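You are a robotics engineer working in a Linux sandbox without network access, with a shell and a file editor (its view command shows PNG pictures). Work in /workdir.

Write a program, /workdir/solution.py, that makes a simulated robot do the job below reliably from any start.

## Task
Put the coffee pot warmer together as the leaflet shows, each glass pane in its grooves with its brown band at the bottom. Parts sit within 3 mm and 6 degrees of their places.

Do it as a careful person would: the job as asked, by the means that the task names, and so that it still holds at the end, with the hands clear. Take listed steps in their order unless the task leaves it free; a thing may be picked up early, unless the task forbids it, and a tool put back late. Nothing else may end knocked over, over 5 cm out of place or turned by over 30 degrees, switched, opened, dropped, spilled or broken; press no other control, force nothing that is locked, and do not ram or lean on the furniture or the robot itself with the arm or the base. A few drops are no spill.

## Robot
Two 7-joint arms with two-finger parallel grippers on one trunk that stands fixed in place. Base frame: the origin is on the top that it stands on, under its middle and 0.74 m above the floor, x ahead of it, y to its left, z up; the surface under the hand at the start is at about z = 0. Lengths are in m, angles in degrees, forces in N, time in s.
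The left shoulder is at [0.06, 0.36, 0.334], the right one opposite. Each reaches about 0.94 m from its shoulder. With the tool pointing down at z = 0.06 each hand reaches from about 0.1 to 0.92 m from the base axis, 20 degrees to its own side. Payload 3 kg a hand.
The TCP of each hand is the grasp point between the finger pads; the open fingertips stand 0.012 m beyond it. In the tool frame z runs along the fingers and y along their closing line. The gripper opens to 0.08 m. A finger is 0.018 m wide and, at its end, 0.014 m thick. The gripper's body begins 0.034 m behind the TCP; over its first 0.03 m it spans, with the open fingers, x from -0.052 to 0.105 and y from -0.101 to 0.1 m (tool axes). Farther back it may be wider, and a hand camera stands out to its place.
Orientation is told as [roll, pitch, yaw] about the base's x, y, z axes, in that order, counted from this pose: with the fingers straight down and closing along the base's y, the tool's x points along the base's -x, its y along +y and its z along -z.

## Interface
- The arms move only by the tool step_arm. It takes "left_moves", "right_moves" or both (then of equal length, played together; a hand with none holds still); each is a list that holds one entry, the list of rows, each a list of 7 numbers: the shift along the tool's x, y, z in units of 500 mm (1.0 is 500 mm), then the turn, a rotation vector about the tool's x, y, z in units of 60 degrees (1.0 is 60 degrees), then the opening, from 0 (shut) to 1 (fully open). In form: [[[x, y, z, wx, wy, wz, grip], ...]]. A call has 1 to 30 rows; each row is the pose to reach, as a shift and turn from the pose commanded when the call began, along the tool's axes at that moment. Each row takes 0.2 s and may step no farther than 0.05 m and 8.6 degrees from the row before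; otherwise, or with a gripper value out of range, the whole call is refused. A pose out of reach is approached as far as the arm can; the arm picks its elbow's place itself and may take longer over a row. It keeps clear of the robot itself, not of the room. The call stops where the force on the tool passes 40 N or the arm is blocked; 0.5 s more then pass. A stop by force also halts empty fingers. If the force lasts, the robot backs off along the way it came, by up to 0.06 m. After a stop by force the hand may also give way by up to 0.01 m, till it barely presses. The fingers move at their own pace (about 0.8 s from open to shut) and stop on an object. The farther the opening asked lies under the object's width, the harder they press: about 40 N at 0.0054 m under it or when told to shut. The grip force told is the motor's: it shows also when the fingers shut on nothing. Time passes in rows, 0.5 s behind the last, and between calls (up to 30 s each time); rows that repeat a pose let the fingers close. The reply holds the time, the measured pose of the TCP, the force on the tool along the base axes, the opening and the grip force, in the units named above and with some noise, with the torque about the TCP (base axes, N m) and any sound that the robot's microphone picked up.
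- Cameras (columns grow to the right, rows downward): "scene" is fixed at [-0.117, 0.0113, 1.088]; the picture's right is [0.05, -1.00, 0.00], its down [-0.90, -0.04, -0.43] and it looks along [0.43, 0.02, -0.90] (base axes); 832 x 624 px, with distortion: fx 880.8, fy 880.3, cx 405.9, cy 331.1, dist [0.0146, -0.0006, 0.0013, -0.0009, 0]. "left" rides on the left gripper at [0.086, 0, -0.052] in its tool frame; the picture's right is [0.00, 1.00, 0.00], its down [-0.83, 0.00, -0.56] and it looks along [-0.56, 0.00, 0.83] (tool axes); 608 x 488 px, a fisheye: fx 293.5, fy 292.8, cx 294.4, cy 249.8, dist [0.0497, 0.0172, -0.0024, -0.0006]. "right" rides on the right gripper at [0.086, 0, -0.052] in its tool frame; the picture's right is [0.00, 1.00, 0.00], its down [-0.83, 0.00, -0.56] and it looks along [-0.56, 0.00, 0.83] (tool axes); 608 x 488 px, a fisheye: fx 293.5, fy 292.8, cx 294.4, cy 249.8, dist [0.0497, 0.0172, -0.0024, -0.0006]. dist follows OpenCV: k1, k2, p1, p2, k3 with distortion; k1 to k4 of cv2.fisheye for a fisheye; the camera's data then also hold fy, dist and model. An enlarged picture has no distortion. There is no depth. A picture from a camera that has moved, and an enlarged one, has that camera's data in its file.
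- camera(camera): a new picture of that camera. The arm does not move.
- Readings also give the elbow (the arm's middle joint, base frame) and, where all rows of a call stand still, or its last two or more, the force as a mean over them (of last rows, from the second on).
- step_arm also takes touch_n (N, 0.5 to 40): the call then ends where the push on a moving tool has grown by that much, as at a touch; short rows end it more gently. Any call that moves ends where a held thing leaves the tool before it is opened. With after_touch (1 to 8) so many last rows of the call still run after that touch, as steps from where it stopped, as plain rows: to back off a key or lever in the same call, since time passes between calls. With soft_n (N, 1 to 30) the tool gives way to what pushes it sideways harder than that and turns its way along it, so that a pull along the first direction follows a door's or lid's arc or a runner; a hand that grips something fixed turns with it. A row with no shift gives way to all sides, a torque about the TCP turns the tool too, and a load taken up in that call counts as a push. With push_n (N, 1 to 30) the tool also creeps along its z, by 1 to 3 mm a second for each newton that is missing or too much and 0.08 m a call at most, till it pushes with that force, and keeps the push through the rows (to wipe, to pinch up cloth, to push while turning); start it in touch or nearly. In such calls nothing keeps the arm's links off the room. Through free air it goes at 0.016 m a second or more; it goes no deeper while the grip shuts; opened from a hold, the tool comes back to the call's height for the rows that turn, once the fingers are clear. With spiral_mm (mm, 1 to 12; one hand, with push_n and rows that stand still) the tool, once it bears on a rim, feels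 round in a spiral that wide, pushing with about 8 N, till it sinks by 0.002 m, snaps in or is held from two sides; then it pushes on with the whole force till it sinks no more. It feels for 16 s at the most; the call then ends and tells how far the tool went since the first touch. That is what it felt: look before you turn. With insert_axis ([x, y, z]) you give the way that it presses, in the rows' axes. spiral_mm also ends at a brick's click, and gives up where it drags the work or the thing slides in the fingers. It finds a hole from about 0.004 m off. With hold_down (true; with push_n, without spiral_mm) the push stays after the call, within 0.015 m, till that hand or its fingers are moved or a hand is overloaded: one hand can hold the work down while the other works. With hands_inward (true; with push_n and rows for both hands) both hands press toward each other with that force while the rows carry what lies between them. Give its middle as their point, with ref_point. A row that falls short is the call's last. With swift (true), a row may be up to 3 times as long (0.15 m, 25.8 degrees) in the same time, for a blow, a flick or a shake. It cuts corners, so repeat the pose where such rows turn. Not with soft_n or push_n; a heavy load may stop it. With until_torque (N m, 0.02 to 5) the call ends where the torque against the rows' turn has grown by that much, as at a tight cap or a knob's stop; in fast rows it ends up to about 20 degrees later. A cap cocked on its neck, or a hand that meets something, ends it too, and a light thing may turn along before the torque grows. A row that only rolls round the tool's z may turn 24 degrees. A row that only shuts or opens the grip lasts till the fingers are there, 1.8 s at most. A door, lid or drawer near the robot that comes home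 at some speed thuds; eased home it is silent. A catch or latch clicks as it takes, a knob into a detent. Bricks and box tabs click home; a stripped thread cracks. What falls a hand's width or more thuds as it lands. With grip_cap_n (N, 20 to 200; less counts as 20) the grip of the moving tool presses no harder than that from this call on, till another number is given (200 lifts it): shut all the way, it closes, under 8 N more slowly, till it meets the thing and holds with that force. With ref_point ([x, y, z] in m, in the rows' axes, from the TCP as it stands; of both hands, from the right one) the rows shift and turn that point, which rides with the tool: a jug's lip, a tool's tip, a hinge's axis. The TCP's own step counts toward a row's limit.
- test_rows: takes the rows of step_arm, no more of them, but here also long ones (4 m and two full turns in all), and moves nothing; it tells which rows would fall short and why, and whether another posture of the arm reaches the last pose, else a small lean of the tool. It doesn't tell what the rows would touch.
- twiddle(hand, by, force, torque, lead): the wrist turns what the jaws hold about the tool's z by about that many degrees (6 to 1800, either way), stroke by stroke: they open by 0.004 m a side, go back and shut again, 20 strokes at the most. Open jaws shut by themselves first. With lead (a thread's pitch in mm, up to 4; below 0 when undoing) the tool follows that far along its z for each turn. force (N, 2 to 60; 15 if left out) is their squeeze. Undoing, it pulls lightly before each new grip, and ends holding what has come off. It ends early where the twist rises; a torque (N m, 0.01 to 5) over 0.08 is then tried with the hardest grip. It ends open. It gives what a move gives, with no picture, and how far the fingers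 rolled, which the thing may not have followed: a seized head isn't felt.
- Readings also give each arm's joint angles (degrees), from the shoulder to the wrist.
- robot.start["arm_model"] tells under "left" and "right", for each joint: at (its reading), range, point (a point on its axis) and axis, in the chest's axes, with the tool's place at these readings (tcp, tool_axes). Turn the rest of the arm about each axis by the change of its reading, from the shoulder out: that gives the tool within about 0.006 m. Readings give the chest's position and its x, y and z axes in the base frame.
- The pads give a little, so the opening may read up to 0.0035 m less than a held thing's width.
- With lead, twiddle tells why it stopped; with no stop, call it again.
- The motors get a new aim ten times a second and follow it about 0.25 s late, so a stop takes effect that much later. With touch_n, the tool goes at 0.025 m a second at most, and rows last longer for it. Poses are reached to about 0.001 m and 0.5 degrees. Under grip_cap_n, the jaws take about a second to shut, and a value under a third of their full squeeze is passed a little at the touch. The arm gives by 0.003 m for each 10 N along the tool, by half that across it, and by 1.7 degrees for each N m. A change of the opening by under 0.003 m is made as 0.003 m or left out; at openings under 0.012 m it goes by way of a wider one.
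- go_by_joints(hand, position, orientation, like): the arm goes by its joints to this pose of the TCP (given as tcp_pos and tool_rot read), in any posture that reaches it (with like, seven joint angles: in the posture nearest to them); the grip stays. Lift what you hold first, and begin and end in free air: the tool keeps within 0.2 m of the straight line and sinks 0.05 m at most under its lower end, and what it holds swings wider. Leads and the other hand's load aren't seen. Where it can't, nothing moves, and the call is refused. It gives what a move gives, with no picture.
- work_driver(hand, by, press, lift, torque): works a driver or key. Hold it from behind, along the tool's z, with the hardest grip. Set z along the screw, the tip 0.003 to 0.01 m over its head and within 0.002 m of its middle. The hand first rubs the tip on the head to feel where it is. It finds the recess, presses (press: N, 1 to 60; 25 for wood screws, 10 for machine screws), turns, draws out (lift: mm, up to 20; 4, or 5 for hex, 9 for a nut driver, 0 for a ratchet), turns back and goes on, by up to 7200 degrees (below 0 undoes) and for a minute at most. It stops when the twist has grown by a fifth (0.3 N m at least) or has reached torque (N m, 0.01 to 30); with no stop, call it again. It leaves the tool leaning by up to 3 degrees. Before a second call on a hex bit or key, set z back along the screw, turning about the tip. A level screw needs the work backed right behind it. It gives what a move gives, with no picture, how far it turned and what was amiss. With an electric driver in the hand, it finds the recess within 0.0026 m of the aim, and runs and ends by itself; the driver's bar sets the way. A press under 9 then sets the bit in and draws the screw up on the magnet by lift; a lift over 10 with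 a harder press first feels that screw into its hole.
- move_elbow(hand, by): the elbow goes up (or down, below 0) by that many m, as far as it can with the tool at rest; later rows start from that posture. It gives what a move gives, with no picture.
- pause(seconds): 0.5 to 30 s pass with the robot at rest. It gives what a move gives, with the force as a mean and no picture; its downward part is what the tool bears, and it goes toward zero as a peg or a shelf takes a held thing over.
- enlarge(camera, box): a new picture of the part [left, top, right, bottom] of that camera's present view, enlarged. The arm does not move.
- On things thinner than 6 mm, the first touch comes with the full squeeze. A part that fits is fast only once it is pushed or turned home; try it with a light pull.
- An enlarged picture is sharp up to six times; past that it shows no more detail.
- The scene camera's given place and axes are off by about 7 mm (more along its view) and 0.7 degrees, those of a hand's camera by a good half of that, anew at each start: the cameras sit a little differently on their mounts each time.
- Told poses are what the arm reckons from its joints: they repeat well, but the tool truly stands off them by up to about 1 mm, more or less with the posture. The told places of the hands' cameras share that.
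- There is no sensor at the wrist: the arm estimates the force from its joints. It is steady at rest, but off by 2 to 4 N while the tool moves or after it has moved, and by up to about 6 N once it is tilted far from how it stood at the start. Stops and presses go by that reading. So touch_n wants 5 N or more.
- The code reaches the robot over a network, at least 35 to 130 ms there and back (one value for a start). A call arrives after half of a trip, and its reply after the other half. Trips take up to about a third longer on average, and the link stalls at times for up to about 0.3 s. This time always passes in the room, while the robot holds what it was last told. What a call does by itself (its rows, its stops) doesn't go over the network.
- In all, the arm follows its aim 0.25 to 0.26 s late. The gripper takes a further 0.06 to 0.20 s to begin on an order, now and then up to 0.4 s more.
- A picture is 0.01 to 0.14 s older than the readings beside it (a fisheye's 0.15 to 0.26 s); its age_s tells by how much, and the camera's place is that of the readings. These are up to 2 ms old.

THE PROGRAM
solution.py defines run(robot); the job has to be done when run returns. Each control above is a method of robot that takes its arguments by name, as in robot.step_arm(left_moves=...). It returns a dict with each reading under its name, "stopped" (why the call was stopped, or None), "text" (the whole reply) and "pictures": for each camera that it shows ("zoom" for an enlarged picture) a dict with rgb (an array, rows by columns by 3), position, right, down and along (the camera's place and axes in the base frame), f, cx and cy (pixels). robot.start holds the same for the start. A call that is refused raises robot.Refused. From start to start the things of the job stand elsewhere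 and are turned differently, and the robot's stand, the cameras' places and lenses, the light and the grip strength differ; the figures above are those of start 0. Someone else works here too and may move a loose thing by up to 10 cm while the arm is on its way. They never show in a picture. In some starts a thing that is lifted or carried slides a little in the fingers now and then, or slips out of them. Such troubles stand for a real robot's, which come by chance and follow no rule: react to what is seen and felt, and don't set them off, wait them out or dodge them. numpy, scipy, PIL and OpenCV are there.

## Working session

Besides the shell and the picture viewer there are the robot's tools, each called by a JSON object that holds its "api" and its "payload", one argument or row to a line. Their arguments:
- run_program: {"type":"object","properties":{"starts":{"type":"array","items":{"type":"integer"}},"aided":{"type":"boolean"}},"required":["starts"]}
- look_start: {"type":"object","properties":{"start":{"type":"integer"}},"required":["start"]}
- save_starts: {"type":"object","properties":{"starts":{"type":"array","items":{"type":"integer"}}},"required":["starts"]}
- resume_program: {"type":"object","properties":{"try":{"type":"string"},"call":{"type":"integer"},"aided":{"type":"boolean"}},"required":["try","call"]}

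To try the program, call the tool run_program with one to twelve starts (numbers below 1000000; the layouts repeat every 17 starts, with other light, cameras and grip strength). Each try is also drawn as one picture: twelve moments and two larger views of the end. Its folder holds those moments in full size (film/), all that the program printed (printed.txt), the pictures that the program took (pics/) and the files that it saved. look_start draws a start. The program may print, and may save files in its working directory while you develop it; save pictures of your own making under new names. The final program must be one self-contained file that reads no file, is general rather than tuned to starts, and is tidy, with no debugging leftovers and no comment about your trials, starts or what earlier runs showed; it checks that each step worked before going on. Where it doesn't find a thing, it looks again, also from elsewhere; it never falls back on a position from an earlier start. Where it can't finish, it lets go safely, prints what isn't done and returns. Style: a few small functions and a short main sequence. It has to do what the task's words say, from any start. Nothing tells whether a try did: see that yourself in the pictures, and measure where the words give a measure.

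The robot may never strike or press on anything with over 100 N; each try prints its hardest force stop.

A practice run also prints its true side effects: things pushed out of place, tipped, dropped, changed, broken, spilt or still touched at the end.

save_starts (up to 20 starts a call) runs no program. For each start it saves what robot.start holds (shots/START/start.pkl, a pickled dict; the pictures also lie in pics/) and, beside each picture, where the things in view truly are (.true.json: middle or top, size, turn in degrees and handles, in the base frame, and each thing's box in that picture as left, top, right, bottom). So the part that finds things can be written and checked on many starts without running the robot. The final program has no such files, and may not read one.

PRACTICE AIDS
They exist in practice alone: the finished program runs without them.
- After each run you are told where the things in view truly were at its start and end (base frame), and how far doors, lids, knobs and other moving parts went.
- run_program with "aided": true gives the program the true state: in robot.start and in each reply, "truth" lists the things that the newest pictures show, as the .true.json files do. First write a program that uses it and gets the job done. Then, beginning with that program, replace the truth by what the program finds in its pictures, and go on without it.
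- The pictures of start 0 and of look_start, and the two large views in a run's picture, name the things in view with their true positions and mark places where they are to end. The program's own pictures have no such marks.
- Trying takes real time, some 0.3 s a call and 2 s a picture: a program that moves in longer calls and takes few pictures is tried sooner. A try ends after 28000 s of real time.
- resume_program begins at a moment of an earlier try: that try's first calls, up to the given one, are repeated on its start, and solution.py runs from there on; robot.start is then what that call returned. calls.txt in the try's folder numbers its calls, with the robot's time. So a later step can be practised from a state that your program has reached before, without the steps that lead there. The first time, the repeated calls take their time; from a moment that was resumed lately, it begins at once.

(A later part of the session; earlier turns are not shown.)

View /workdir/tmp/show.png

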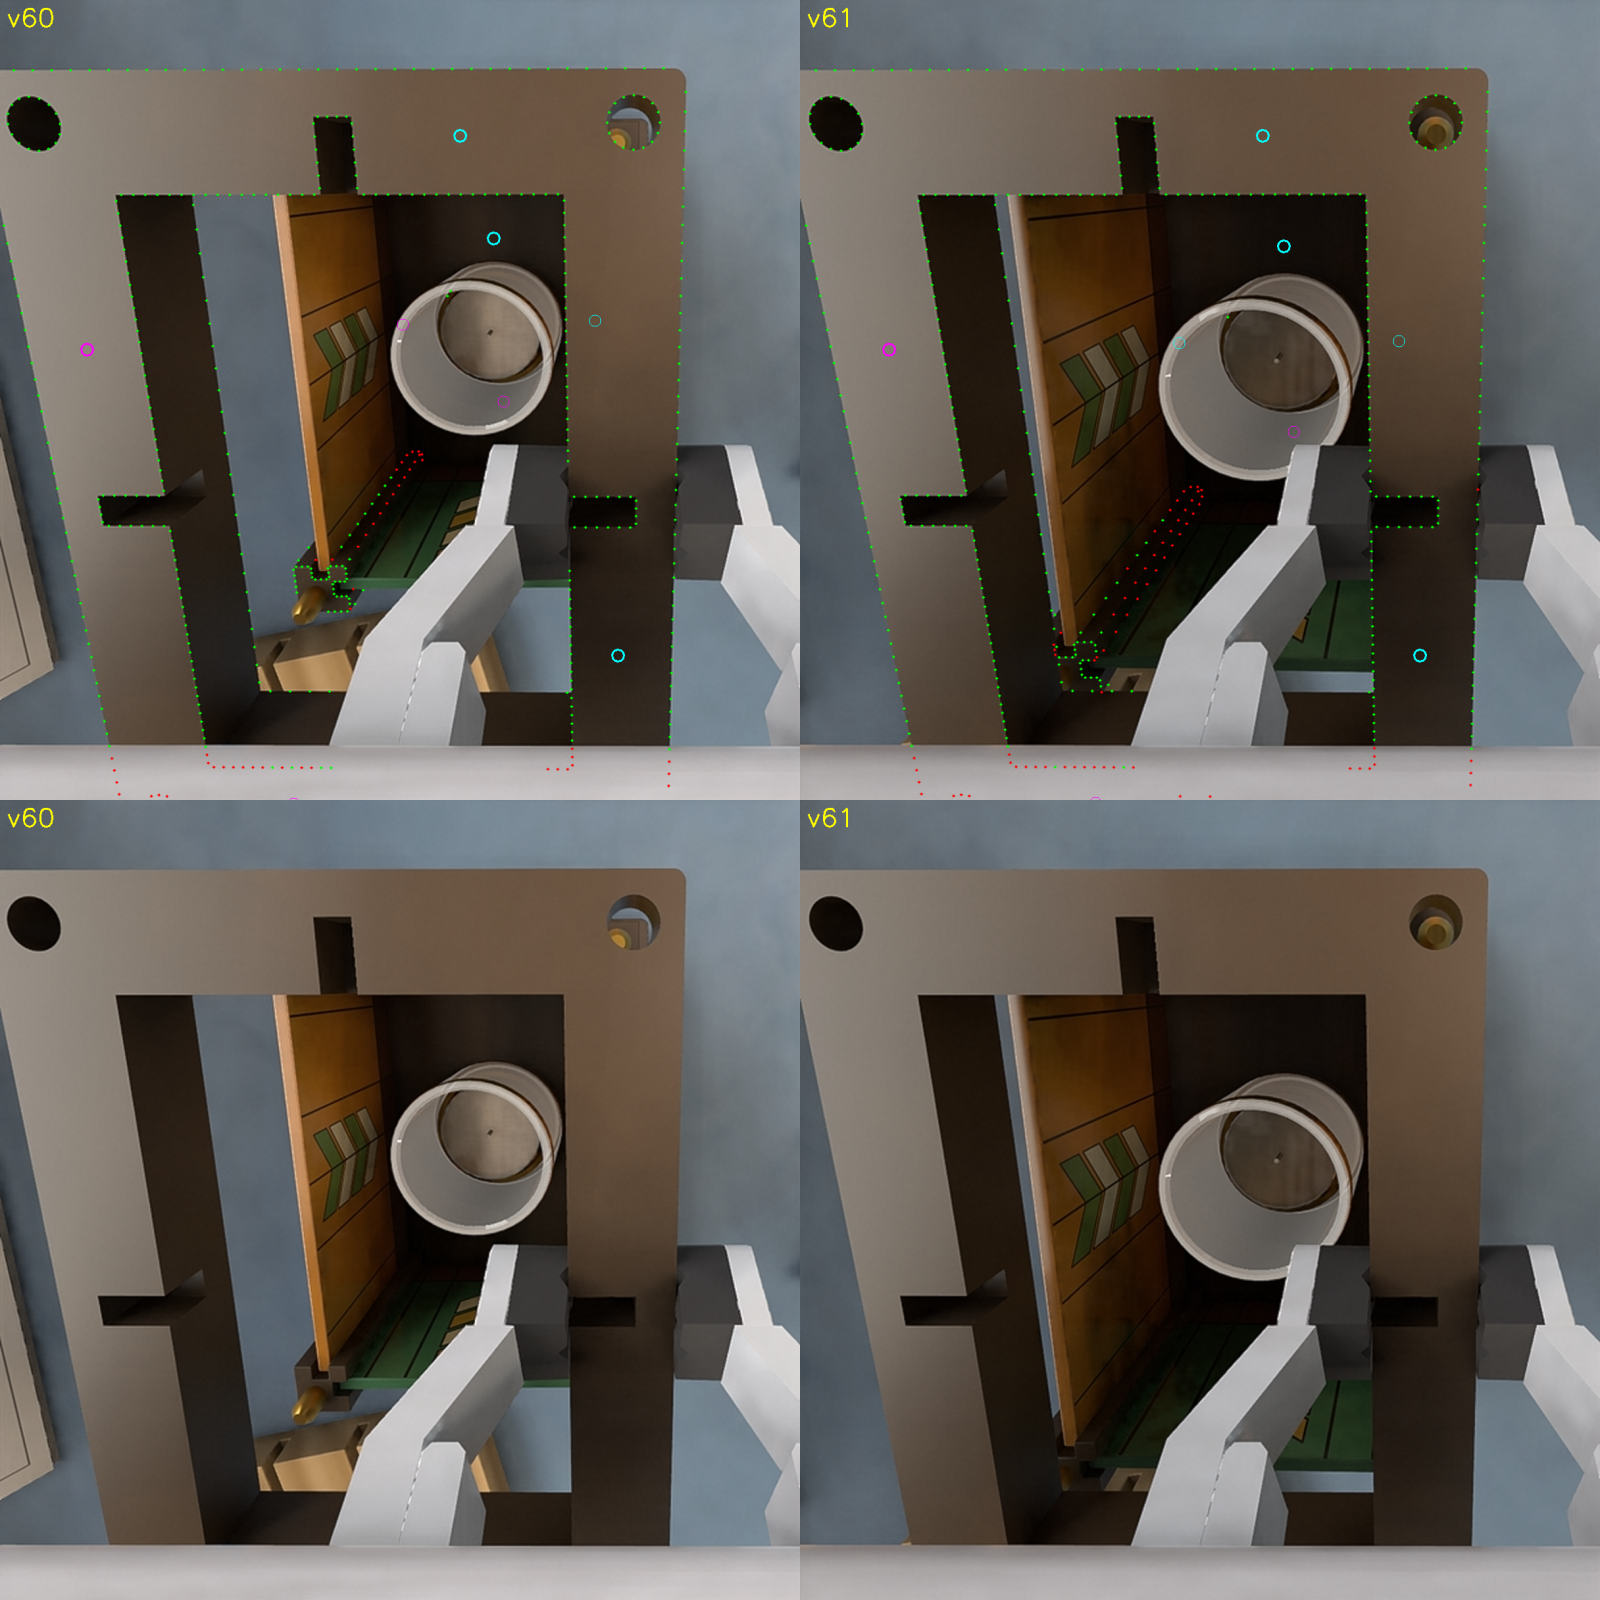

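```bash
cd /workdir; grep -n -E "long pane 2|TROUBLE" runs/016_start57/log.txt | cut -c1-170 | head -14; echo; sed -n 28,60p runs/016_start55/log.txt | cut -c1-200; echo; grep -n -A40 "TOOK long bar" runs/016_start61/log.txt | cut -c1-200 | tail -62
```

```text
24:[96s c63]   search long pane 2 0.74 at[ 306.72  256.99    5.84 -107.11] err[ 0.9  0.9 -0.2] tilt0
100:[336s c195]   v33 settle long pane 2 0.29 d[-3.16 -1.33  0.52  0.01 -0.02 -2.39] err[1.6 3.4 0.3] tilt6
101:[336s c195] TROUBLE the long pane 2 is no longer where it was
106:[378s c225]   search long pane 2 0.50 at[ 309.12  256.09    5.89 -107.1 ] err[ 4.1 -0.9 -0.2] tilt6
112:[428s c235]   v39 settle long pane 2 0.30 d[ 0.23 -3.16 -0.03  0.08 -0.01 -2.81] err[ 1.  -0.2 -0.2] tilt6
113:[428s c235] TROUBLE the long pane 2 is no longer where it was
118:[471s c265]   search long pane 2 0.50 at[300.81 250.84   5.99  72.33] err[-4.2 -6.2 -0.1] tilt6
123:[508s c269]   v44 settle long pane 2 0.35 d[ 7.19 -1.93 -0.34  0.08 -0.24 -3.2 ] err[-0.2 -0.  -0.4] tilt6
124:[508s c269] TROUBLE the long pane 2 is no longer where it was
129:[550s c299]   search long pane 2 0.45 at[307.6  251.91   5.98  72.76] err[ 2.6 -5.1 -0.1] tilt6
134:[588s c303]   v49 settle long pane 2 0.31 d[ 4.17  4.07 -0.22 -0.15 -0.01 -3.35] err[-0.1  0.1 -0.3] tilt6
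135:[588s c303] TROUBLE the long pane 2 is no longer where it was

[95s c63]   search tealight 0.71 at[494.09  79.49  -0.06   0.  ] err[ 0.1 -3.5 -0.1] tilt0
[95s c63]   search long bar 0.81 at[ 108.7  -179.56   -0.2    33.52] err[ 2.7 -0.6 -0.3] tilt0
[95s c63]   search short bar 0.71 at[ 201.7  -381.34   -0.01  -78.41] err[-1.3 -1.3 -0.1] tilt0
[95s c63]   search chimney 0.82 at[313.71 188.    -0.07   0.  ] err[-1.3 -1.  -0.4] tilt0
[141s c70]   v13 settle short bar 0.73 d[ 0.16  1.86 -0.68  0.33 -0.   -0.03] err[ 0.5 -1.1 -0.8] tilt0
[147s c73]   v14 settle short bar 0.58 d[-0.13  0.84 -0.31  0.06 -0.01 -0.18] err[ 1.3 -0.8 -1.1] tilt0
[151s c76] grip right 0 -> 4.7 F22.8 at[ 205.5 -383.    22.1]
[152s c77] TOOK short bar ('right', np.float64(29.4), np.float64(-155.0), array([ -2.46,   0.  ,  23.26, -83.11,   0.  , 159.66]))
[159s c80]   v15 find_in_fingers short bar 0.58 d[ 1.15  0.31  1.64 -0.42 -0.   -0.73] err[ 2.1 -0.9  0.4] tilt0
[165s c81] STOP step_arm stopped in row 4 (right hand): the force on the tool changed by as much as was asked; the commanded pose now lies on the row's line, as far along as the tool got | []
[165s c81]     move False z31.2 off[-0.16  0.52  0.01] goal[-0.2   0.49  4.59] F[-0.4, 0.3, -2.8] w4.7 q[ 16.4  56.5  47.3 115.9   8.6  53.2  51.9]
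[168s c83] grip right 28 -> 27.8 F0.1 at[169.3 135.7  31.2]
[171s c86] elbow [ 54.7  34.1   8.5 115.8  45.3  70.   30.7]
[172s c88]   v16 settle short bar 0.72 d[-0.37 -0.14 -1.18 -0.1   0.    0.06] err[ 1.4 -0.9 -1.3] tilt0
[172s c88] NOTE aside short bar True
[196s c96]   v17 settle cup 0.80 d[-1.51  1.16  0.29 -0.03 -0.01  0.  ] err[-0.4  0.4  0.3] tilt0
[202s c99]   v18 settle cup 0.77 d[ 0.31  0.09  0.29  0.04  0.05 -0.  ] err[-0.1  0.5  0.6] tilt0
[207s c102] grip left 0 -> 45.0 F21.9 at[116.7 -34.1  19.5]
[208s c103] TOOK cup ('left', np.float64(12.7), np.float64(120.0), array([ -0.62,   0.  ,  18.91,   0.  , -12.  ,   0.  ]))
[212s c106]   v19 find_in_fingers cup 0.76 d[ 0.25  0.74  0.22  0.09 -0.   -0.  ] err[-0.2  0.6  0.5] tilt0
[212s c106]   v19 settle base 0.70 d[ 0.26 -0.   -0.04  0.05  0.04 -0.06] err[-0.3  0.8 -5. ] tilt0
[220s c110]   v20 find_in_fingers cup 0.72 d[-0.3   0.86  0.09  0.08 -0.    0.  ] err[-0.2  0.3 -0. ] tilt0
[220s c110]   v20 settle base 0.56 d[-0.08 -0.03 -0.22  0.09 -0.02  0.01] err[-0.2  0.7 -5.3] tilt0
[222s c111]     move True z33.9 off[-0.09 -0.72 -0.42] goal F[0.0, 1.7, 1.3] w45.0
[224s c112]     move True z29.9 off[ 0.01 -0.12  1.18] goal F[-1.4, 3.5, 4.3] w45.0
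[224s c113]     move True z29.9 off[ 0.11 -0.12  1.08] goal F[-1.4, 3.5, 4.3] w45.0
[225s c114]     move True z27.8 off[ 0.11 -0.12  3.18] goal F[-2.1, 4.9, 9.5] w45.0
[228s c116] grip left 59 -> 59.0 F0.1 at[ 315.6 -130.3   31. ]
[231s c119] elbow [  38.    31.9   26.1  116.8  -25.8   47.9 -188.5]
[232s c121]   v21 settle cup 0.40 d[-0.38  0.34  1.17  0.03  0.92 -0.  ] err[-0.6  1.4 -0.7] tilt4
[232s c121] TROUBLE the cup is not seen in its place
[270s c148]   search base 0.73 at[ 315.63 -131.98   -0.     89.58] err[ 0.7 -1.8 -5. ] tilt0
[270s c148]   search frame 0.80 at[ 431.72 -309.19   -0.14  -86.13] err[ 0.7 -2.2 -0.1] tilt0

258:[712s c456] TOOK long bar ('left', np.float64(5.5), np.float64(180.0), array([  0.,   0.,  15.,   0.,  -0., 180.]))
259-[718s c459]   v65 find_in_fingers long bar 0.60 d[-5.9   0.56 -2.33 -0.14  1.   -0.07] err[-0.5 -7.8 -3.5] tilt0
260-[718s c459] NOTE hold long bar v65 [-5.9  -2.33  1.  ] err[-0.5 -7.8 -3.5] tilt0
261-[718s c459]   v65 settle frame 0.87 d[-0.24  0.13 -0.25 -0.    0.08 -0.01] err[-1.7 -0.4  0.6] tilt0
262-[722s c463]   v66 find_in_fingers long bar 0.66 d[ 2.19  0.72  2.11 -0.24  0.    0.06] err[-1.3 -0.2  1. ] tilt1
263-[722s c463] NOTE hold long bar v66 [ 8.02  4.59 -1.  ] err[-1.3 -0.2  1. ] tilt1
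264-[722s c463]   v66 settle frame 0.83 d[ 0.18 -0.16  0.01 -0.01 -0.01  0.02] err[-1.6 -0.2  0.7] tilt0
265-[724s c464]     move True z119.6 off[ 0.25 -0.28  0.21] goal F[-2.6, 0.4, 0.1] w4.8
266-[726s c465]     move True z115.6 off[ 0.15 -0.18  0.11] goal F[-2.0, -0.5, 0.6] w4.8
267-[727s c466]     move True z111.1 off[0.45 0.12 1.21] goal F[-2.5, -0.7, 2.6] w4.8
268-[728s c467]     move True z107.1 off[ 0.25 -0.18  2.01] goal F[-2.2, -0.4, 5.7] w4.8
269-[731s c469] grip left 28 -> 27.9 F0.1 at[315.1 -24.9 109.1]
270-[734s c472] elbow [  7.5   5.3  48.2 143.9  -7.5  33.8 -28.3]
271-[735s c474]   v67 settle long bar 0.59 d[ 2.13 -0.03 -0.13 -0.17 -0.74  0.16] err[-0.5 -5.2 -5.6] tilt4
272-[735s c474] FITTED long bar [ 2.31 -0.37  0.    0.    0.    0.23]
273-[759s c478]   v68 settle short bar 0.48 d[-1.13 -1.43 -0.52 -0.02  0.01 -0.88] err[-1.1  0.6 -0.7] tilt0
274-[762s c481]   v69 settle short bar 0.46 d[ 0.38 -0.11  0.47 -0.02  0.04  0.03] err[-1.   0.2 -0.3] tilt0
275-[764s c483] NOTE moved short brass grate bar [ 158. -229.    9.] [-6. -4.  0.] tilt 1 yaw 110.0
276-[766s c484] grip left 0 -> 4.4 F27.7 at[ 143.4 -206.8   23.2]
277-[766s c485] TOOK short bar ('left', np.float64(18.2), np.float64(-13.0), array([-26.42,   0.  ,  23.62, -37.42,   0.  , 176.07]))
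278-[777s c489]   v70 find_in_fingers short bar 0.65 d[ 1.45  0.44  0.87 -0.01  0.   -0.34] err[-0.6 -0.5  0.2] tilt1
279-[777s c489]   v70 settle frame 0.85 d[-0.01 -0.32 -0.16  0.01 -0.08 -0.02] err[-1.2 -0.2  0.5] tilt0
280-[781s c493]   v71 find_in_fingers short bar 0.66 d[ 0.95  0.26  0.85 -0.12  0.   -0.2 ] err[-0.4  0.  -0.1] tilt0
281-[781s c493]   v71 settle frame 0.82 d[ 0.13 -0.22 -0.02 -0.02 -0.02  0.  ] err[-1.  -0.1  0.5] tilt0
282-[782s c494]     move True z132.7 off[ 0.14 -0.26 -0.22] goal F[-3.4, 0.0, 0.8] w4.4
283-[783s c495]     move True z128.7 off[ 0.04  0.04 -0.32] goal F[-3.7, -0.6, 0.4] w4.4
284-[785s c496]     move True z116.2 off[ 2.24 -0.26  3.58] goal F[-0.6, -1.9, 9.4] w4.4
285-[786s c497]     move False z112.2 off[ 2.74 -0.06  5.58] goal[ 2.74 -0.06  5.58] F[-0.4, 0.8, 15.6] w4.4 q[ 13.4  21.2  35.2 129.4   7.8  49.3  42.9]
286-[787s c498] NOTE moved long brass grate bar [316. -23. 105.] [-4.  0.  0.] tilt 5 yaw -88.0
287-[787s c498] NOTE retry short bar
288-[791s c501]   v72 find_in_fingers short bar 0.57 d[ 1.82 -0.3  -2.91 -0.03 -0.   -0.25] err[ -0.9   0.8 -12.7] tilt17
289-[791s c501] NOTE hold short bar v72 [ 0.37 -3.78 -0.  ] err[ -0.9   0.8 -12.7] tilt17
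290-[791s c501]   v72 settle frame 0.81 d[ 0.17  1.29  0.   -0.01 -0.04  0.02] err[-0.3  0.   0.5] tilt0
291-[795s c505]   v73 find_in_fingers short bar 0.60 d[ 1.93  0.4  -2.84  0.29  0.    0.23] err[ -1.2  -0.4 -12.5] tilt17
292-[795s c505]   v73 settle frame 0.83 d[-0.06  0.1   0.05 -0.   -0.    0.  ] err[-0.4 -0.   0.5] tilt0
293-[796s c506]     move True z136.6 off[ 0.37 -0.28  0.14] goal F[-2.7, -0.1, 0.4] w4.4
294-[797s c507]     move True z132.6 off[0.37 0.12 0.34] goal F[-2.0, -0.1, 0.8] w4.4
295-[799s c508]     move True z120.1 off[0.37 0.52 0.84] goal F[-1.7, -1.2, 2.2] w4.4
296-[800s c509]     move True z116.1 off[0.67 0.62 2.34] goal F[-3.3, -0.8, 8.0] w4.4
297-[802s c511] grip left 28 -> 28.4 F0.1 at[342.6 -29.7 118.5]
298-[805s c514] elbow [ 12.4  14.4  36.8 129.   11.   56.   42. ]
```

```bash
cd /workdir; sed -n 80,101p runs/016_start57/log.txt | cut -c1-200; python dev/show.py 16:57 28r 33r 33 32r
```

```text
[276s c156] elbow [-15.7   5.1  61.  158.6 -14.1  19.3 -16.7]
[277s c158]   v27 settle chimney 0.62 d[-0.08 -0.18  0.39 -0.03  0.11 -0.  ] err[-1.2  0.7 -0. ] tilt0
[277s c158] FITTED chimney [ 0.26 -0.73  0.    0.    0.   -0.  ]
[298s c166]   v28 settle long pane 1 0.56 d[ 0.46  5.95 -0.28  0.21 -0.05  0.21] err[-2.2  1.7 -0.3] tilt4
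[302s c169]   v29 settle long pane 1 0.57 d[-0.27  0.01  0.1  -0.02 -0.03 -0.24] err[-2.3  1.5 -0.2] tilt4
[305s c171] NOTE moved beech pane stand [287. 262.  10.] [-4.  1.  0.] tilt 0 yaw -107.0
[306s c172] grip right 0 -> 3.8 F25.2 at[340.  247.3  68.9]
[307s c173] TOOK long pane 1 ('right', np.float64(5.1), np.float64(0.0), array([ 0.,  0., 63.,  0., -0.,  0.]))
[311s c176]   v30 find_in_fingers long pane 1 0.79 d[-0.99 -0.83 -0.23 -0.17  0.01  0.05] err[-0.3  0.8  0.5] tilt0
[311s c176]   v30 settle base 0.76 d[ 0.77 -0.84  0.32  0.1  -0.08  0.56] err[-0.   1.1 -4.7] tilt0
[316s c180]   v31 find_in_fingers long pane 1 0.74 d[-1.02 -0.84  0.15 -0.09  0.   -0.07] err[ 0.3  1.1 -0. ] tilt0
[316s c180]   v31 settle base 0.79 d[-0.38 -0.09  0.15  0.04  0.03 -0.06] err[ 0.1  0.7 -4.6] tilt0
[318s c181]     move True z149.2 off[ 0.8   0.13 -0.04] goal F[0.0, -0.6, -0.4] w3.8
[319s c182]     move True z145.2 off[0.2  0.03 0.06] goal F[-0.1, -1.1, 1.2] w3.8
[323s c183]     move True z80.7 off[ 0.2  -0.07 -0.54] goal F[0.7, -0.6, 0.1] w3.8
[324s c184]     move True z76.7 off[0.1  0.53 0.56] goal F[0.0, -1.8, 4.0] w3.8
[326s c186] grip right 17 -> 16.7 F0.1 at[269.7  72.   76.2]
[329s c189] elbow [  9.7  16.8  51.6 140.4 -25.1  31.6  -8.4]
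[330s c191]   v32 settle long pane 1 0.86 d[ 0.57 -0.22  0.04 -0.17  0.04  0.08] err[0.2 1.2 0.5] tilt0
[330s c191] FITTED long pane 1 [ 0.57 -0.22  0.    0.    0.    0.08]
[336s c195]   v33 settle long pane 2 0.29 d[-3.16 -1.33  0.52  0.01 -0.02 -2.39] err[1.6 3.4 0.3] tilt6
[336s c195] TROUBLE the long pane 2 is no longer where it was
```

View /workdir/tmp/show.png

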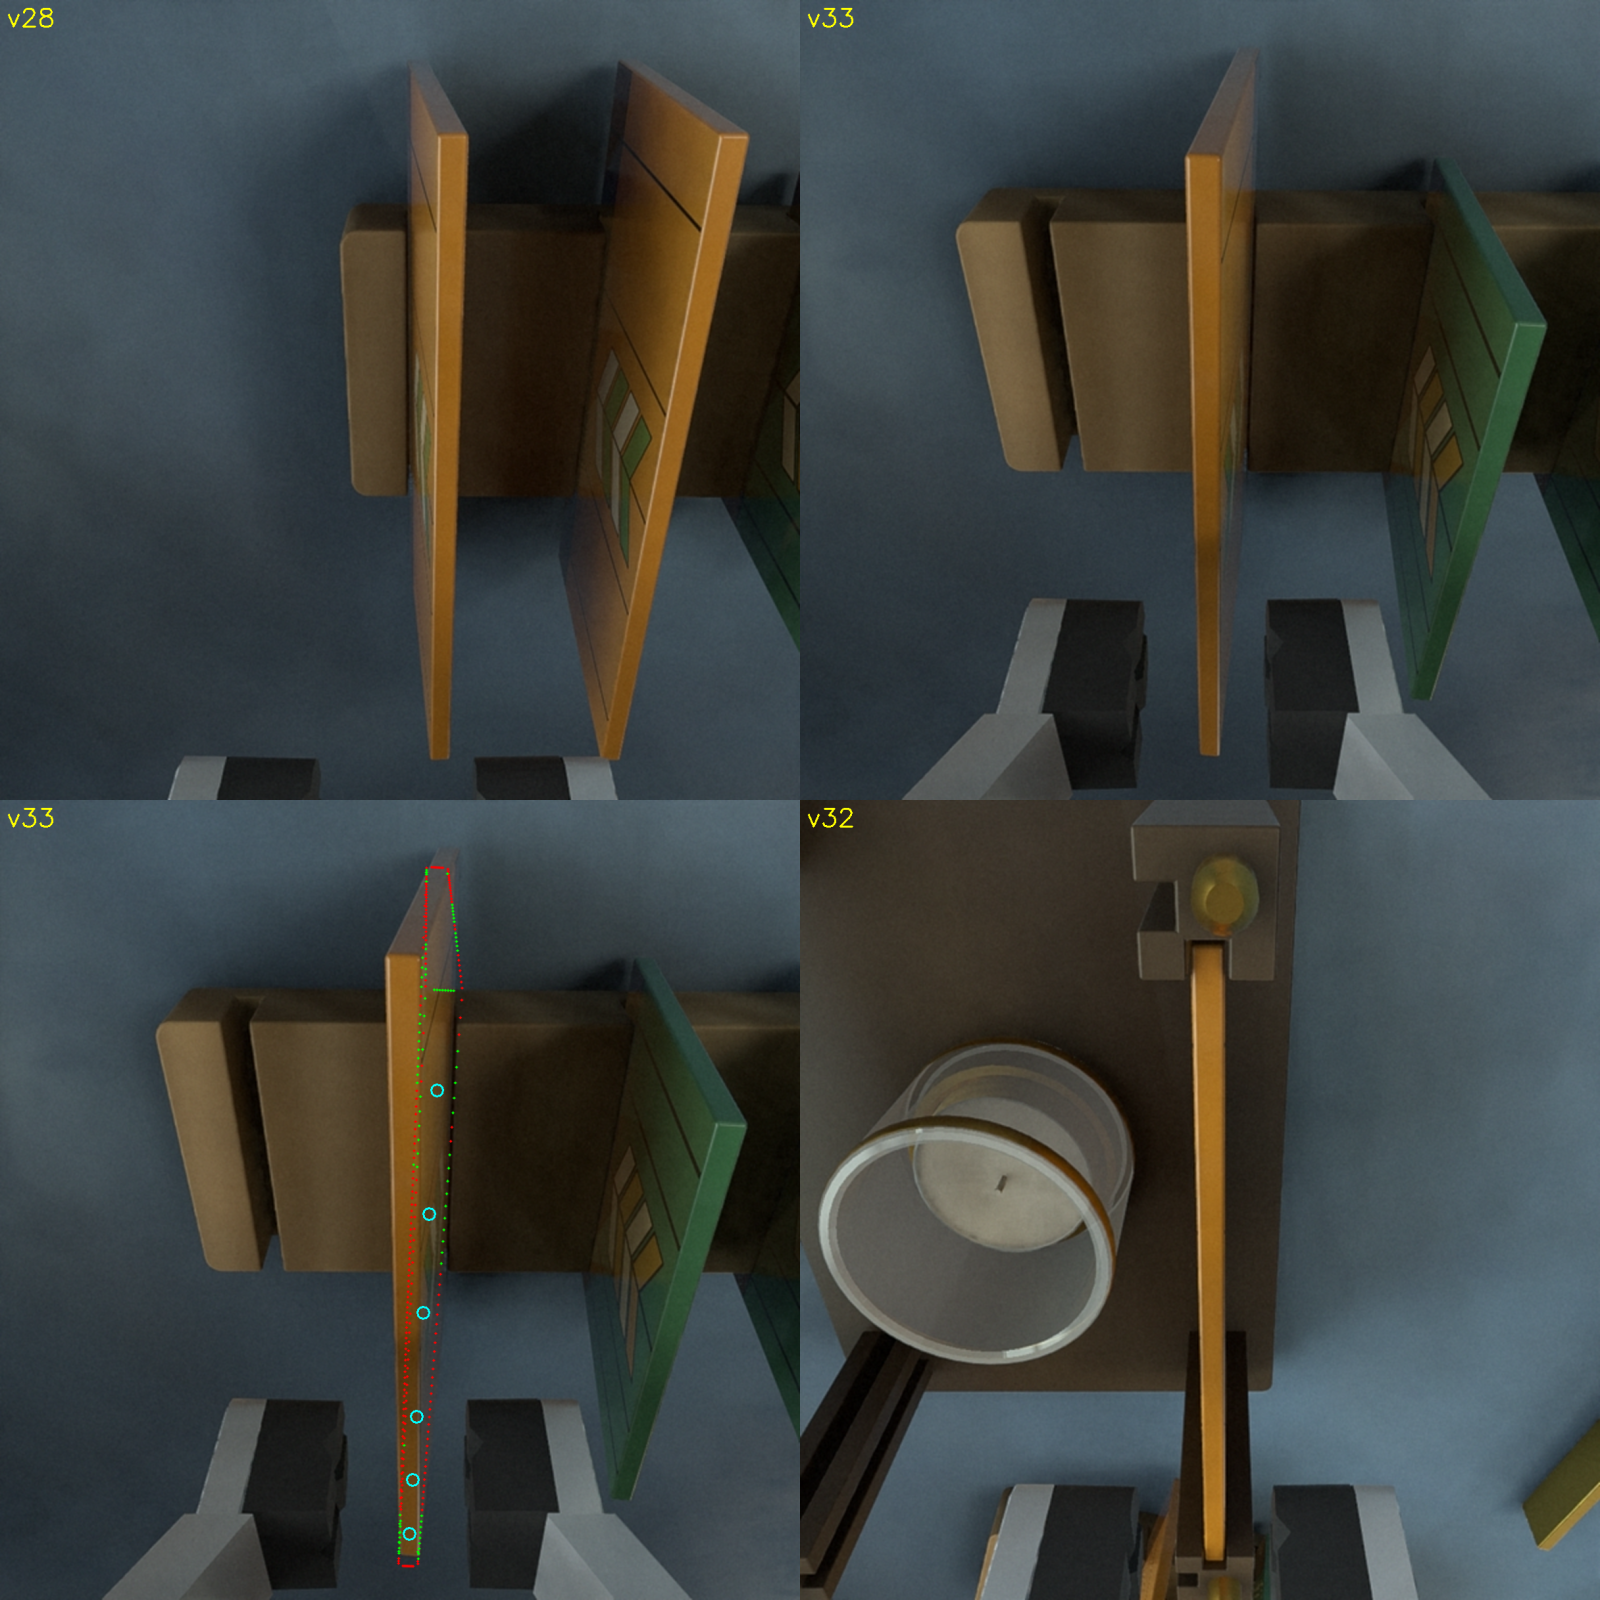

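```bash
cd /workdir; grep -E "NOTE moved" runs/016_start57/log.txt | cut -c1-150; grep -hE "NOTE hold" runs/01[356]_*/log.txt | wc -l; for d in runs/01[356]_*; do grep -E "NOTE hold|slipped" $d/log.txt | sed "s|^|$(basename $d) |" | cut -c1-120 | head -5; done; python dev/show.py 16:61 65 66 65r 64r
```

```text
[305s c171] NOTE moved beech pane stand [287. 262.  10.] [-4.  1.  0.] tilt 0 yaw -107.0
83
013_start0 [273s c162] NOTE hold long pane 1 v32 [ 2.26  0.48 -1.4   0.04 -0.93 -0.2 ]
013_start0 [287s c173] NOTE hold long pane 1 v34 [-0.91 -0.09 -0.56  0.04  2.31 -0.13]
013_start0 [312s c195] NOTE hold long pane 1 v38 [-3.69 -0.16  1.69  0.01  1.34  0.1 ]
013_start0 [504s c343] NOTE hold long bar v63 [-2.    0.83 -0.09  0.12 -0.3   0.15]
013_start1 [587s c335] NOTE hold long pane 1 v72 [ 0.71 -0.14 -4.69  0.21 -1.97 -0.09]
013_start1 [595s c342] NOTE hold long pane 1 v74 [-0.91  0.08 -4.61 -0.19  2.25  0.18]
013_start1 [742s c429] NOTE hold long pane 1 v93 [-0.04 -0.17 -2.68 -0.01 -0.04  0.03]
013_start2 [132s c59] TROUBLE the cup slipped out of the fingers
013_start2 [413s c180] NOTE hold long pane 1 v36 [-0.21  0.12 -8.64  0.27 -1.61 -0.32]
013_start2 [421s c187] NOTE hold long pane 1 v38 [ 0.02  0.1  -6.11  0.11  2.69  0.03]
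013_start3 [136s c61] NOTE hold long bar v15 [ 2.8   0.   -4.19 -0.52 -2.11  0.12]
013_start3 [237s c119] NOTE hold tealight v24 [ 0.53  0.24 -0.78 -0.12  1.8   0.  ]
013_start3 [318s c180] NOTE hold long pane 1 v34 [-0.69 -0.85 -3.21 -0.11 -0.76 -0.14]
013_start3 [371s c223] NOTE hold long pane 2 v43 [ 0.01  0.15 -2.98 -0.12  0.53 -0.29]
013_start3 [380s c230] NOTE hold long pane 2 v45 [-0.25  0.23  1.94 -0.03 -0.53 -0.02]
013_start4 [739s c365] NOTE hold short pane 2 v76 [ 0.06  0.22 -3.98  0.05 -0.09  0.05]
013_start5 [150s c66] NOTE hold long bar v16 [ 1.1  -0.31 -0.89 -0.03 -4.09  0.13]
013_start5 [481s c273] NOTE hold long pane 2 v55 [-0.31  0.21 -5.79  0.05  1.26  0.1 ]
013_start5 [609s c365] NOTE hold frame v70 [ 0.8  -0.74 -5.89  0.69 -0.2   0.62]
013_start6 [190s c98] NOTE hold tealight v22 [-1.14  0.24  1.38  0.14 -1.19  0.  ]
013_start7 [277s c158] TROUBLE the chimney slipped out of the fingers
015_start35 [520s c297] NOTE hold tealight v49 [-0.11 -5.02  0.  ] err[ 0.4 -1.3  0.3] tilt0
015_start36 [154s c79] TROUBLE the cup slipped out of the fingers
015_start38 [157s c82] NOTE hold short bar v15 [-1.44  2.05 -0.  ] err[ 1.2 -0.5  0.4] tilt0
015_start40 [485s c287] NOTE hold tealight v52 [-1.34 -2.52 -0.  ] err[-0.2  0.3 -0.3] tilt0
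015_start40 [489s c290] NOTE hold tealight v53 [-0.08 -3.65  0.  ] err[-0.4  2.  -1.5] tilt0
015_start40 [627s c389] NOTE hold long pane 2 v69 [-0.35 -6.75 -0.  ] err[-0.6 -0.  -0.2] tilt0
015_start40 [632s c392] NOTE hold long pane 2 v70 [ -0.36 -13.64  -0.  ] err[-0.6 -0.6  0.3] tilt0
015_start40 [1077s c728] NOTE hold short bar v126 [-1.69  2.69  0.  ] err[ 0.1 -0.2  2.2] tilt2
015_start43 [571s c338] NOTE hold tealight v60 [ 0.04 -6.95 -0.  ] err[ 0.7  0.1 -0.5] tilt0
015_start43 [575s c341] NOTE hold tealight v61 [ 0.53 -7.46  0.  ] err[-0.3 -0.5 -1.4] tilt0
015_start43 [720s c440] NOTE hold long pane 2 v77 [ 1.2  -2.71  0.01] err[ 0.1  0.3 -2.1] tilt1
015_start43 [729s c447] NOTE hold long pane 2 v79 [ 0.51 -2.86  0.  ] err[-0.5 -0.4 -1.9] tilt1
015_start43 [737s c454] NOTE hold long pane 2 v81 [ 1.38 -3.09  0.01] err[-0.3 -0.1 -2. ] tilt1
015_start44 [438s c262] NOTE hold tealight v47 [-0.03 -4.82 -0.  ] err[-1.   0.3 -0.3] tilt1
015_start44 [442s c265] NOTE hold tealight v48 [-0.27 -4.63 -0.  ] err[-0.7  0.3  0.1] tilt1
015_start44 [580s c367] NOTE hold long pane 2 v65 [ 0.1  -6.57  0.  ] err[ 0.1 -1.2 -0.7] tilt0
015_start47 [750s c459] NOTE hold tealight v80 [ 3.78 -2.41 -1.  ] err[ 3.4 -0.4 -2.3] tilt1
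015_start48 [252s c137] NOTE hold tealight v24 [-0.52 -2.87  0.  ] err[ 0.  -0.1  0.6] tilt0
015_start48 [258s c141] NOTE hold tealight v25 [ 0.21 -3.01  0.  ] err[-0.4 -0.2  0. ] tilt0
015_start48 [263s c144] NOTE hold tealight v26 [ 0.27 -2.62  0.  ] err[-0.6  0.   0.1] tilt0
015_start49 [592s c363] NOTE hold tealight v61 [ 2.56 -2.29 -0.  ] err[-0.3 -3.8 -2.5] tilt0
016_start52 [407s c232] NOTE hold long pane 2 v40 [ 0.02 -2.73  0.  ] err[ 0.5  0.4 -0.1] tilt0
016_start52 [438s c255] TROUBLE the short pane 1 slipped out of the fingers
016_start53 [237s c139] NOTE hold chimney v25 [-1.27  2.37 -2.  ] err[ 1.5 -0.3  1.8] tilt1
016_start53 [326s c201] NOTE hold long pane 2 v35 [-0.31 -6.33 -0.  ] err[ 0.1 -1.2  0.6] tilt0
016_start53 [365s c230] NOTE hold short pane 1 v40 [-0.82 -7.44 -0.  ] err[ 0.5 -0.9  1.3] tilt0
016_start53 [413s c270] NOTE hold short pane 1 v48 [ 0.66 -4.96  0.01] err[ 1.  -1.3  1.9] tilt1
016_start53 [478s c325] NOTE hold short pane 1 v59 [12.35 -6.54 -5.  ] err[10.8 -1.  -5.6] tilt0
016_start56 [276s c151] NOTE hold chimney v26 [ 3.64 -1.1  -1.99] err[ 1.1  1.8 -0.8] tilt0
016_start57 [206s c111] NOTE hold tealight v20 [-2.09  2.18  0.  ] err[-0.3  1.3  0.4] tilt0
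016_start57 [214s c115] NOTE hold tealight v21 [ 2.18 -2.32  0.  ] err[-0.1  3.2 -1.3] tilt0
016_start58 [446s c266] NOTE hold short pane 1 v45 [-2.41  1.03  0.  ] err[ 2.6 -0.6  1.1] tilt1
016_start59 [213s c107] NOTE hold cup v20 [ 2.09 -1.26 -2.  ] err[ 0.3  1.8 -0.4] tilt0
016_start60 [331s c180] NOTE hold long pane 1 v30 [ 0.01 -7.16  0.  ] err[-0.3  0.1 -0. ] tilt1
016_start60 [456s c269] NOTE hold short pane 2 v45 [ 1.48 -7.11  2.  ] err[-4.1  1.2 -6.4] tilt0
016_start60 [459s c273] NOTE hold short pane 2 v46 [-2.3   7.14 -2.  ] err[-0.8  1.3  0.4] tilt2
016_start60 [472s c284] NOTE hold short pane 2 v48 [-2.5   6.71 -2.  ] err[-0.5  0.9  0.5] tilt2
016_start60 [481s c291] NOTE hold short pane 2 v49 [ 4.76  3.26 -4.  ] err[-6.5  1.2 -3.6] tilt1
016_start61 [718s c459] NOTE hold long bar v65 [-5.9  -2.33  1.  ] err[-0.5 -7.8 -3.5] tilt0
016_start61 [722s c463] NOTE hold long bar v66 [ 8.02  4.59 -1.  ] err[-1.3 -0.2  1. ] tilt1
016_start61 [791s c501] NOTE hold short bar v72 [ 0.37 -3.78 -0.  ] err[ -0.9   0.8 -12.7] tilt17
```

View /workdir/tmp/show.png

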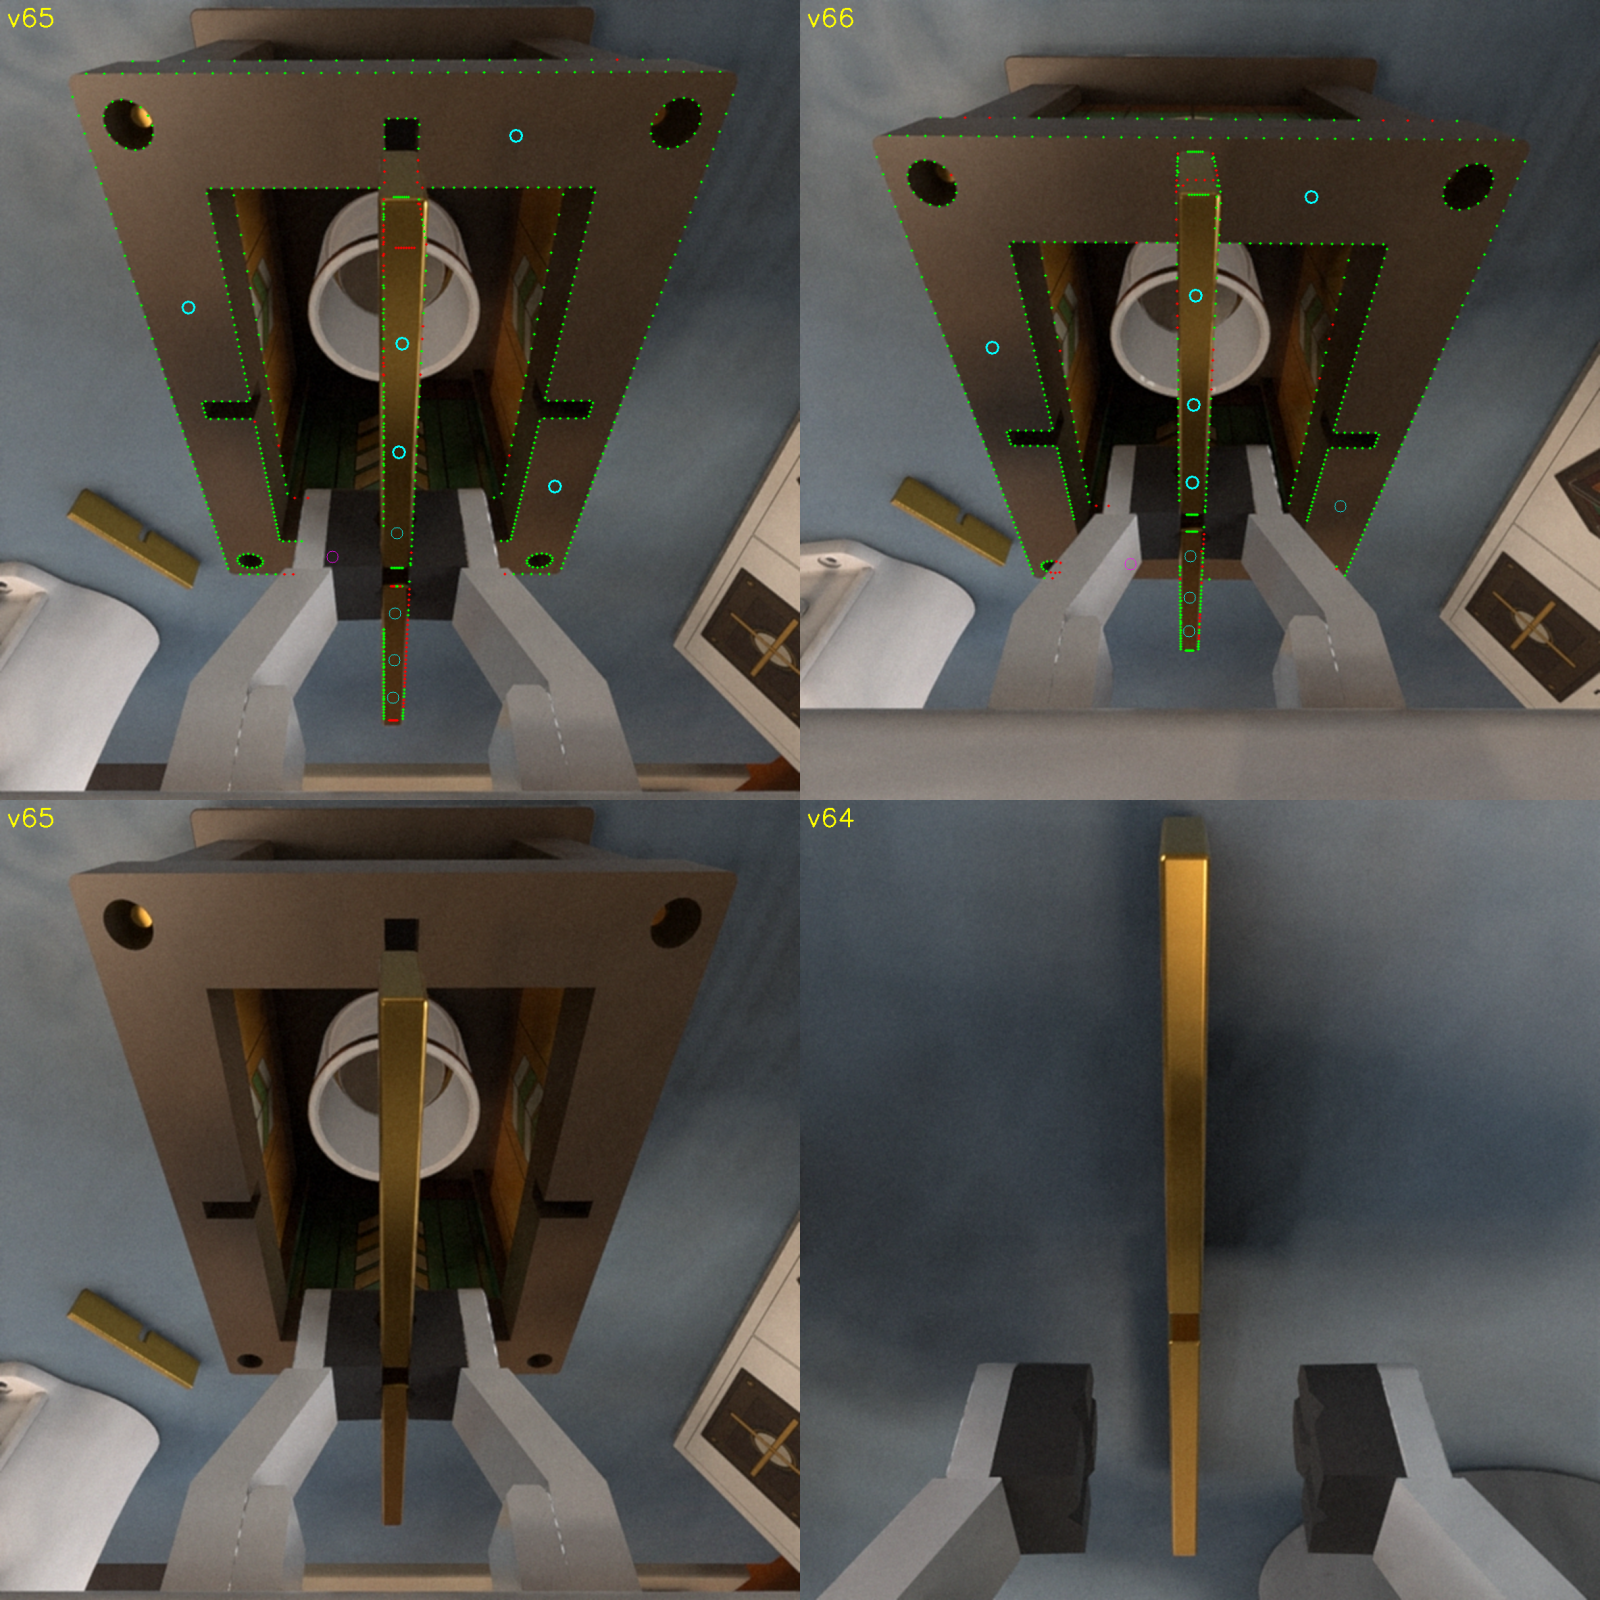

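```bash
cd /workdir; grep -n -B8 -A12 "NOTE moved.*base" runs/016_start60/log.txt | cut -c1-170 | head -48; grep -E "slipped" -B3 -A3 runs/016_start52/log.txt | cut -c1-170; grep -E "short pane 1" runs/016_start52/log.txt | cut -c1-150 | tail -8
```

```text
162-[488s c297]     move True z148.9 off[-3.07 -0.85  2.59] goal F[-8.3, 0.2, 6.1] w3.4
163-[488s c298] NOTE retry short pane 2
164-[493s c301]   v51 find_in_fingers short pane 2 0.72 d[-0.66 -0.74 -0.72  0.06  0.    0.31] err[-0.1  0.8 -0. ] tilt2
165-[493s c301] NOTE hold short pane 2 v51 [-6.78  3.58  2.  ] err[-0.1  0.8 -0. ] tilt2
166-[493s c301]   v51 settle base 0.64 d[ 0.21  0.4  -0.14 -0.   -0.05  0.02] err[-1.   1.2 -4.8] tilt0
167-[494s c302] NOTE moved brass candle cup [ 266. -128.   16.] [0. 4. 0.] tilt 0 yaw 154.0
168-[494s c302] NOTE moved white tealight [ 266. -127.   22.] [-1.  3.  0.] tilt 0 yaw 17.0
169-[494s c302] NOTE moved short glass chimney [ 266. -128.   37.] [-1.  3.  0.] tilt 0 yaw 69.0
170:[494s c302] NOTE moved bronze warmer base [ 266. -128.   47.] [0. 4. 0.] tilt 0 yaw -89.0
171-[497s c305]   v52 find_in_fingers short pane 2 0.79 d[-0.98 -0.36 -0.74  0.58  0.    0.47] err[-0.3  1.1 -0.2] tilt1
172-[497s c305]   v52 settle base 0.71 d[ 4.02  0.11  0.   -0.01  0.08 -0.26] err[-1.2  1.3 -4.8] tilt0
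173-[499s c306]     move True z149.3 off[0.4  0.25 0.29] goal F[-0.9, 0.5, -1.4] w3.4
174-[500s c307]     move True z145.3 off[0.1  0.05 0.79] goal F[-1.9, 0.7, 0.5] w3.4
175-[504s c308]     move True z80.8 off[-0.2   0.25 -0.11] goal F[-2.8, -1.3, -0.3] w3.4
176-[505s c309]     move True z76.8 off[ 0.   -0.15  1.19] goal F[-5.0, 0.6, 2.9] w3.4
177-[507s c311] grip left 17 -> 17.4 F0.2 at[ 266.3 -188.7   77. ]
178-[510s c314] elbow [ 44.5  25.9  25.1 119.2 -17.4  38.4 -98.1]
179-[511s c316]   v53 settle short pane 2 0.82 d[-0.96 -0.72  0.6  -0.62  0.01  0.04] err[0.2 1.7 0.6] tilt0
180-[511s c316] FITTED short pane 2 [-0.96 -0.72  0.    0.    0.    0.04]
181-[521s c321]   v54 settle frame 0.83 d[-0.95  0.38  0.28 -0.05 -0.   -0.01] err[-0.2  1.3  0.3] tilt0
182-[527s c324]   v55 settle frame 0.83 d[-0.15  0.27 -0.   -0.03 -0.01 -0.02] err[-0.1  1.   0.3] tilt0
--
215-[623s c377]   v64 settle short bar 0.33 d[-4.1   0.37 -2.57  0.    0.04  0.41] err[0.2 2.5 4.2] tilt0
216-[623s c377] TROUBLE the short bar is no longer where it was
217-[624s c378]     move False z56.0 off[0. 0. 0.] goal[  -0.28    0.99 -144.  ] F[-1.5, -0.1, -1.3] w80.0 q[ 62.4  42.9  16.1 100.5 -17.6  39.  -63.7]
218-[625s c379]     move False z56.0 off[0. 0. 0.] goal[  50.4  -223.31 -244.  ] F[-1.5, -0.1, -1.3] w80.0 q[ 62.4  42.9  16.1 100.5 -17.6  39.  -63.7]
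219-[628s c380] NOTE moved brass candle cup [ 266. -124.   16.] [54. 82.  0.] tilt 0 yaw -169.0
220-[628s c380] NOTE moved white tealight [ 265. -124.   22.] [55. 82.  0.] tilt 0 yaw 53.0
221-[628s c380] NOTE moved short glass chimney [ 266. -125.   37.] [54. 84.  0.] tilt 0 yaw 100.0
222-[628s c380] NOTE moved bronze crown frame [ 266. -123.   92.] [54. 81.  0.] tilt 0 yaw 127.0
223:[642s c389] NOTE moved bronze warmer base [ 266. -124.   47.] [54. 82.  0.] tilt 0 yaw -53.0
224-[642s c389] NOTE moved beech pane stand [301.  52.  10.] [ 3. 43.  0.] tilt 0 yaw -106.0
225-[642s c389] NOTE moved leaflet [541. -35. 133.] [16.  3.  0.] tilt 0 yaw -91.0
226-[656s c404]   search base 0.71 at[321.27 -41.41  -0.55 127.74] 
227-[656s c404]   search leaflet 0.71 at[556.99 -32.78  -0.   -90.87] 
228-[656s c404]   search bar stand 0.71 at[ 222.86 -336.77    0.06  -22.17] err[2.9 0.2 0.1] tilt0
229-[656s c404]   search short bar 0.78 at[ 226.66 -279.28   -0.1    14.94] err[ 1.7  0.7 -0.2] tilt0
230-[656s c404]   search short bar 0.74 at[ 228.91 -276.59    6.9    15.01] err[3.9 3.4 6.8] tilt0
231-[703s c412]   v69 settle short bar 0.54 d[-3.97 -0.63 -2.27 -0.01  0.01  0.12] err[0.2 1.8 4.5] tilt0
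232-[708s c415]   v70 settle short bar 0.48 d[-2.92 -0.16 -1.8   0.02 -0.01 -0.05] err[-2.5  0.9  2.7] tilt0
233-[712s c418] grip left 0 -> 4.2 F32.4 at[ 247.6 -272.5   25.6]
234-[713s c419] TOOK short bar ('left', np.float64(12.2), np.float64(180.0), array([-25.82,   0.  ,  22.61, -18.82,   0.  , 179.01]))
235-[719s c422]   v71 find_in_fingers short bar 0.47 d[ -0.73   0.46 -21.32   0.13   0.     0.5 ] err[  0.5   0.9 -17.5] tilt3
[436s c254] TOOK short pane 1 ('right', np.float64(4.5), np.float64(0.0), array([ 0.,  0., 63.,  0., -0.,  0.]))
[438s c255] STOP step_arm stopped in row 4 (right hand): the held thing left the tool; the commanded pose is now the measured one | []
[438s c255]     move False z188.9 off[0.5  0.33 0.18] goal[-11.26  91.17   0.16] F[-0.3, -0.8, -0.2] w0.0 q[ 11.7  23.7  54.4 121.9 -26.6  46.6 -29.3]
[438s c255] TROUBLE the short pane 1 slipped out of the fingers
[482s c285]   search base 0.71 at[315.02 -30.11  -0.02  89.65] 
[482s c285]   search frame 0.79 at[ 408.72 -266.6    -0.07  -86.71] err[ 0.7 -0.6 -0.1] tilt0
[482s c285]   search leaflet 0.76 at[615.89 -35.45   0.   -98.52] 
[627s c332] TROUBLE the short pane 1 is no longer where it was
[671s c362]   search short pane 1 0.59 at[343.41 164.72   5.94 -72.5 ] err[-0.5 -6.2 -0.1] tilt6
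[708s c366]   v58 settle short pane 1 0.34 d[-4.03  1.39  0.17 -0.14 -0.06 -1.15] err[-0.3 -1.9  0.1] tilt6
[708s c366] TROUBLE the short pane 1 is no longer where it was
[751s c396]   search short pane 1 0.58 at[343.25 164.94   5.96 -72.49] err[-0.6 -6.  -0.1] tilt6
[787s c402] TOOK short pane 1 None
[787s c402] NOTE aside short pane 1 False
[787s c402] TROUBLE the short pane 1 cannot be reached
```

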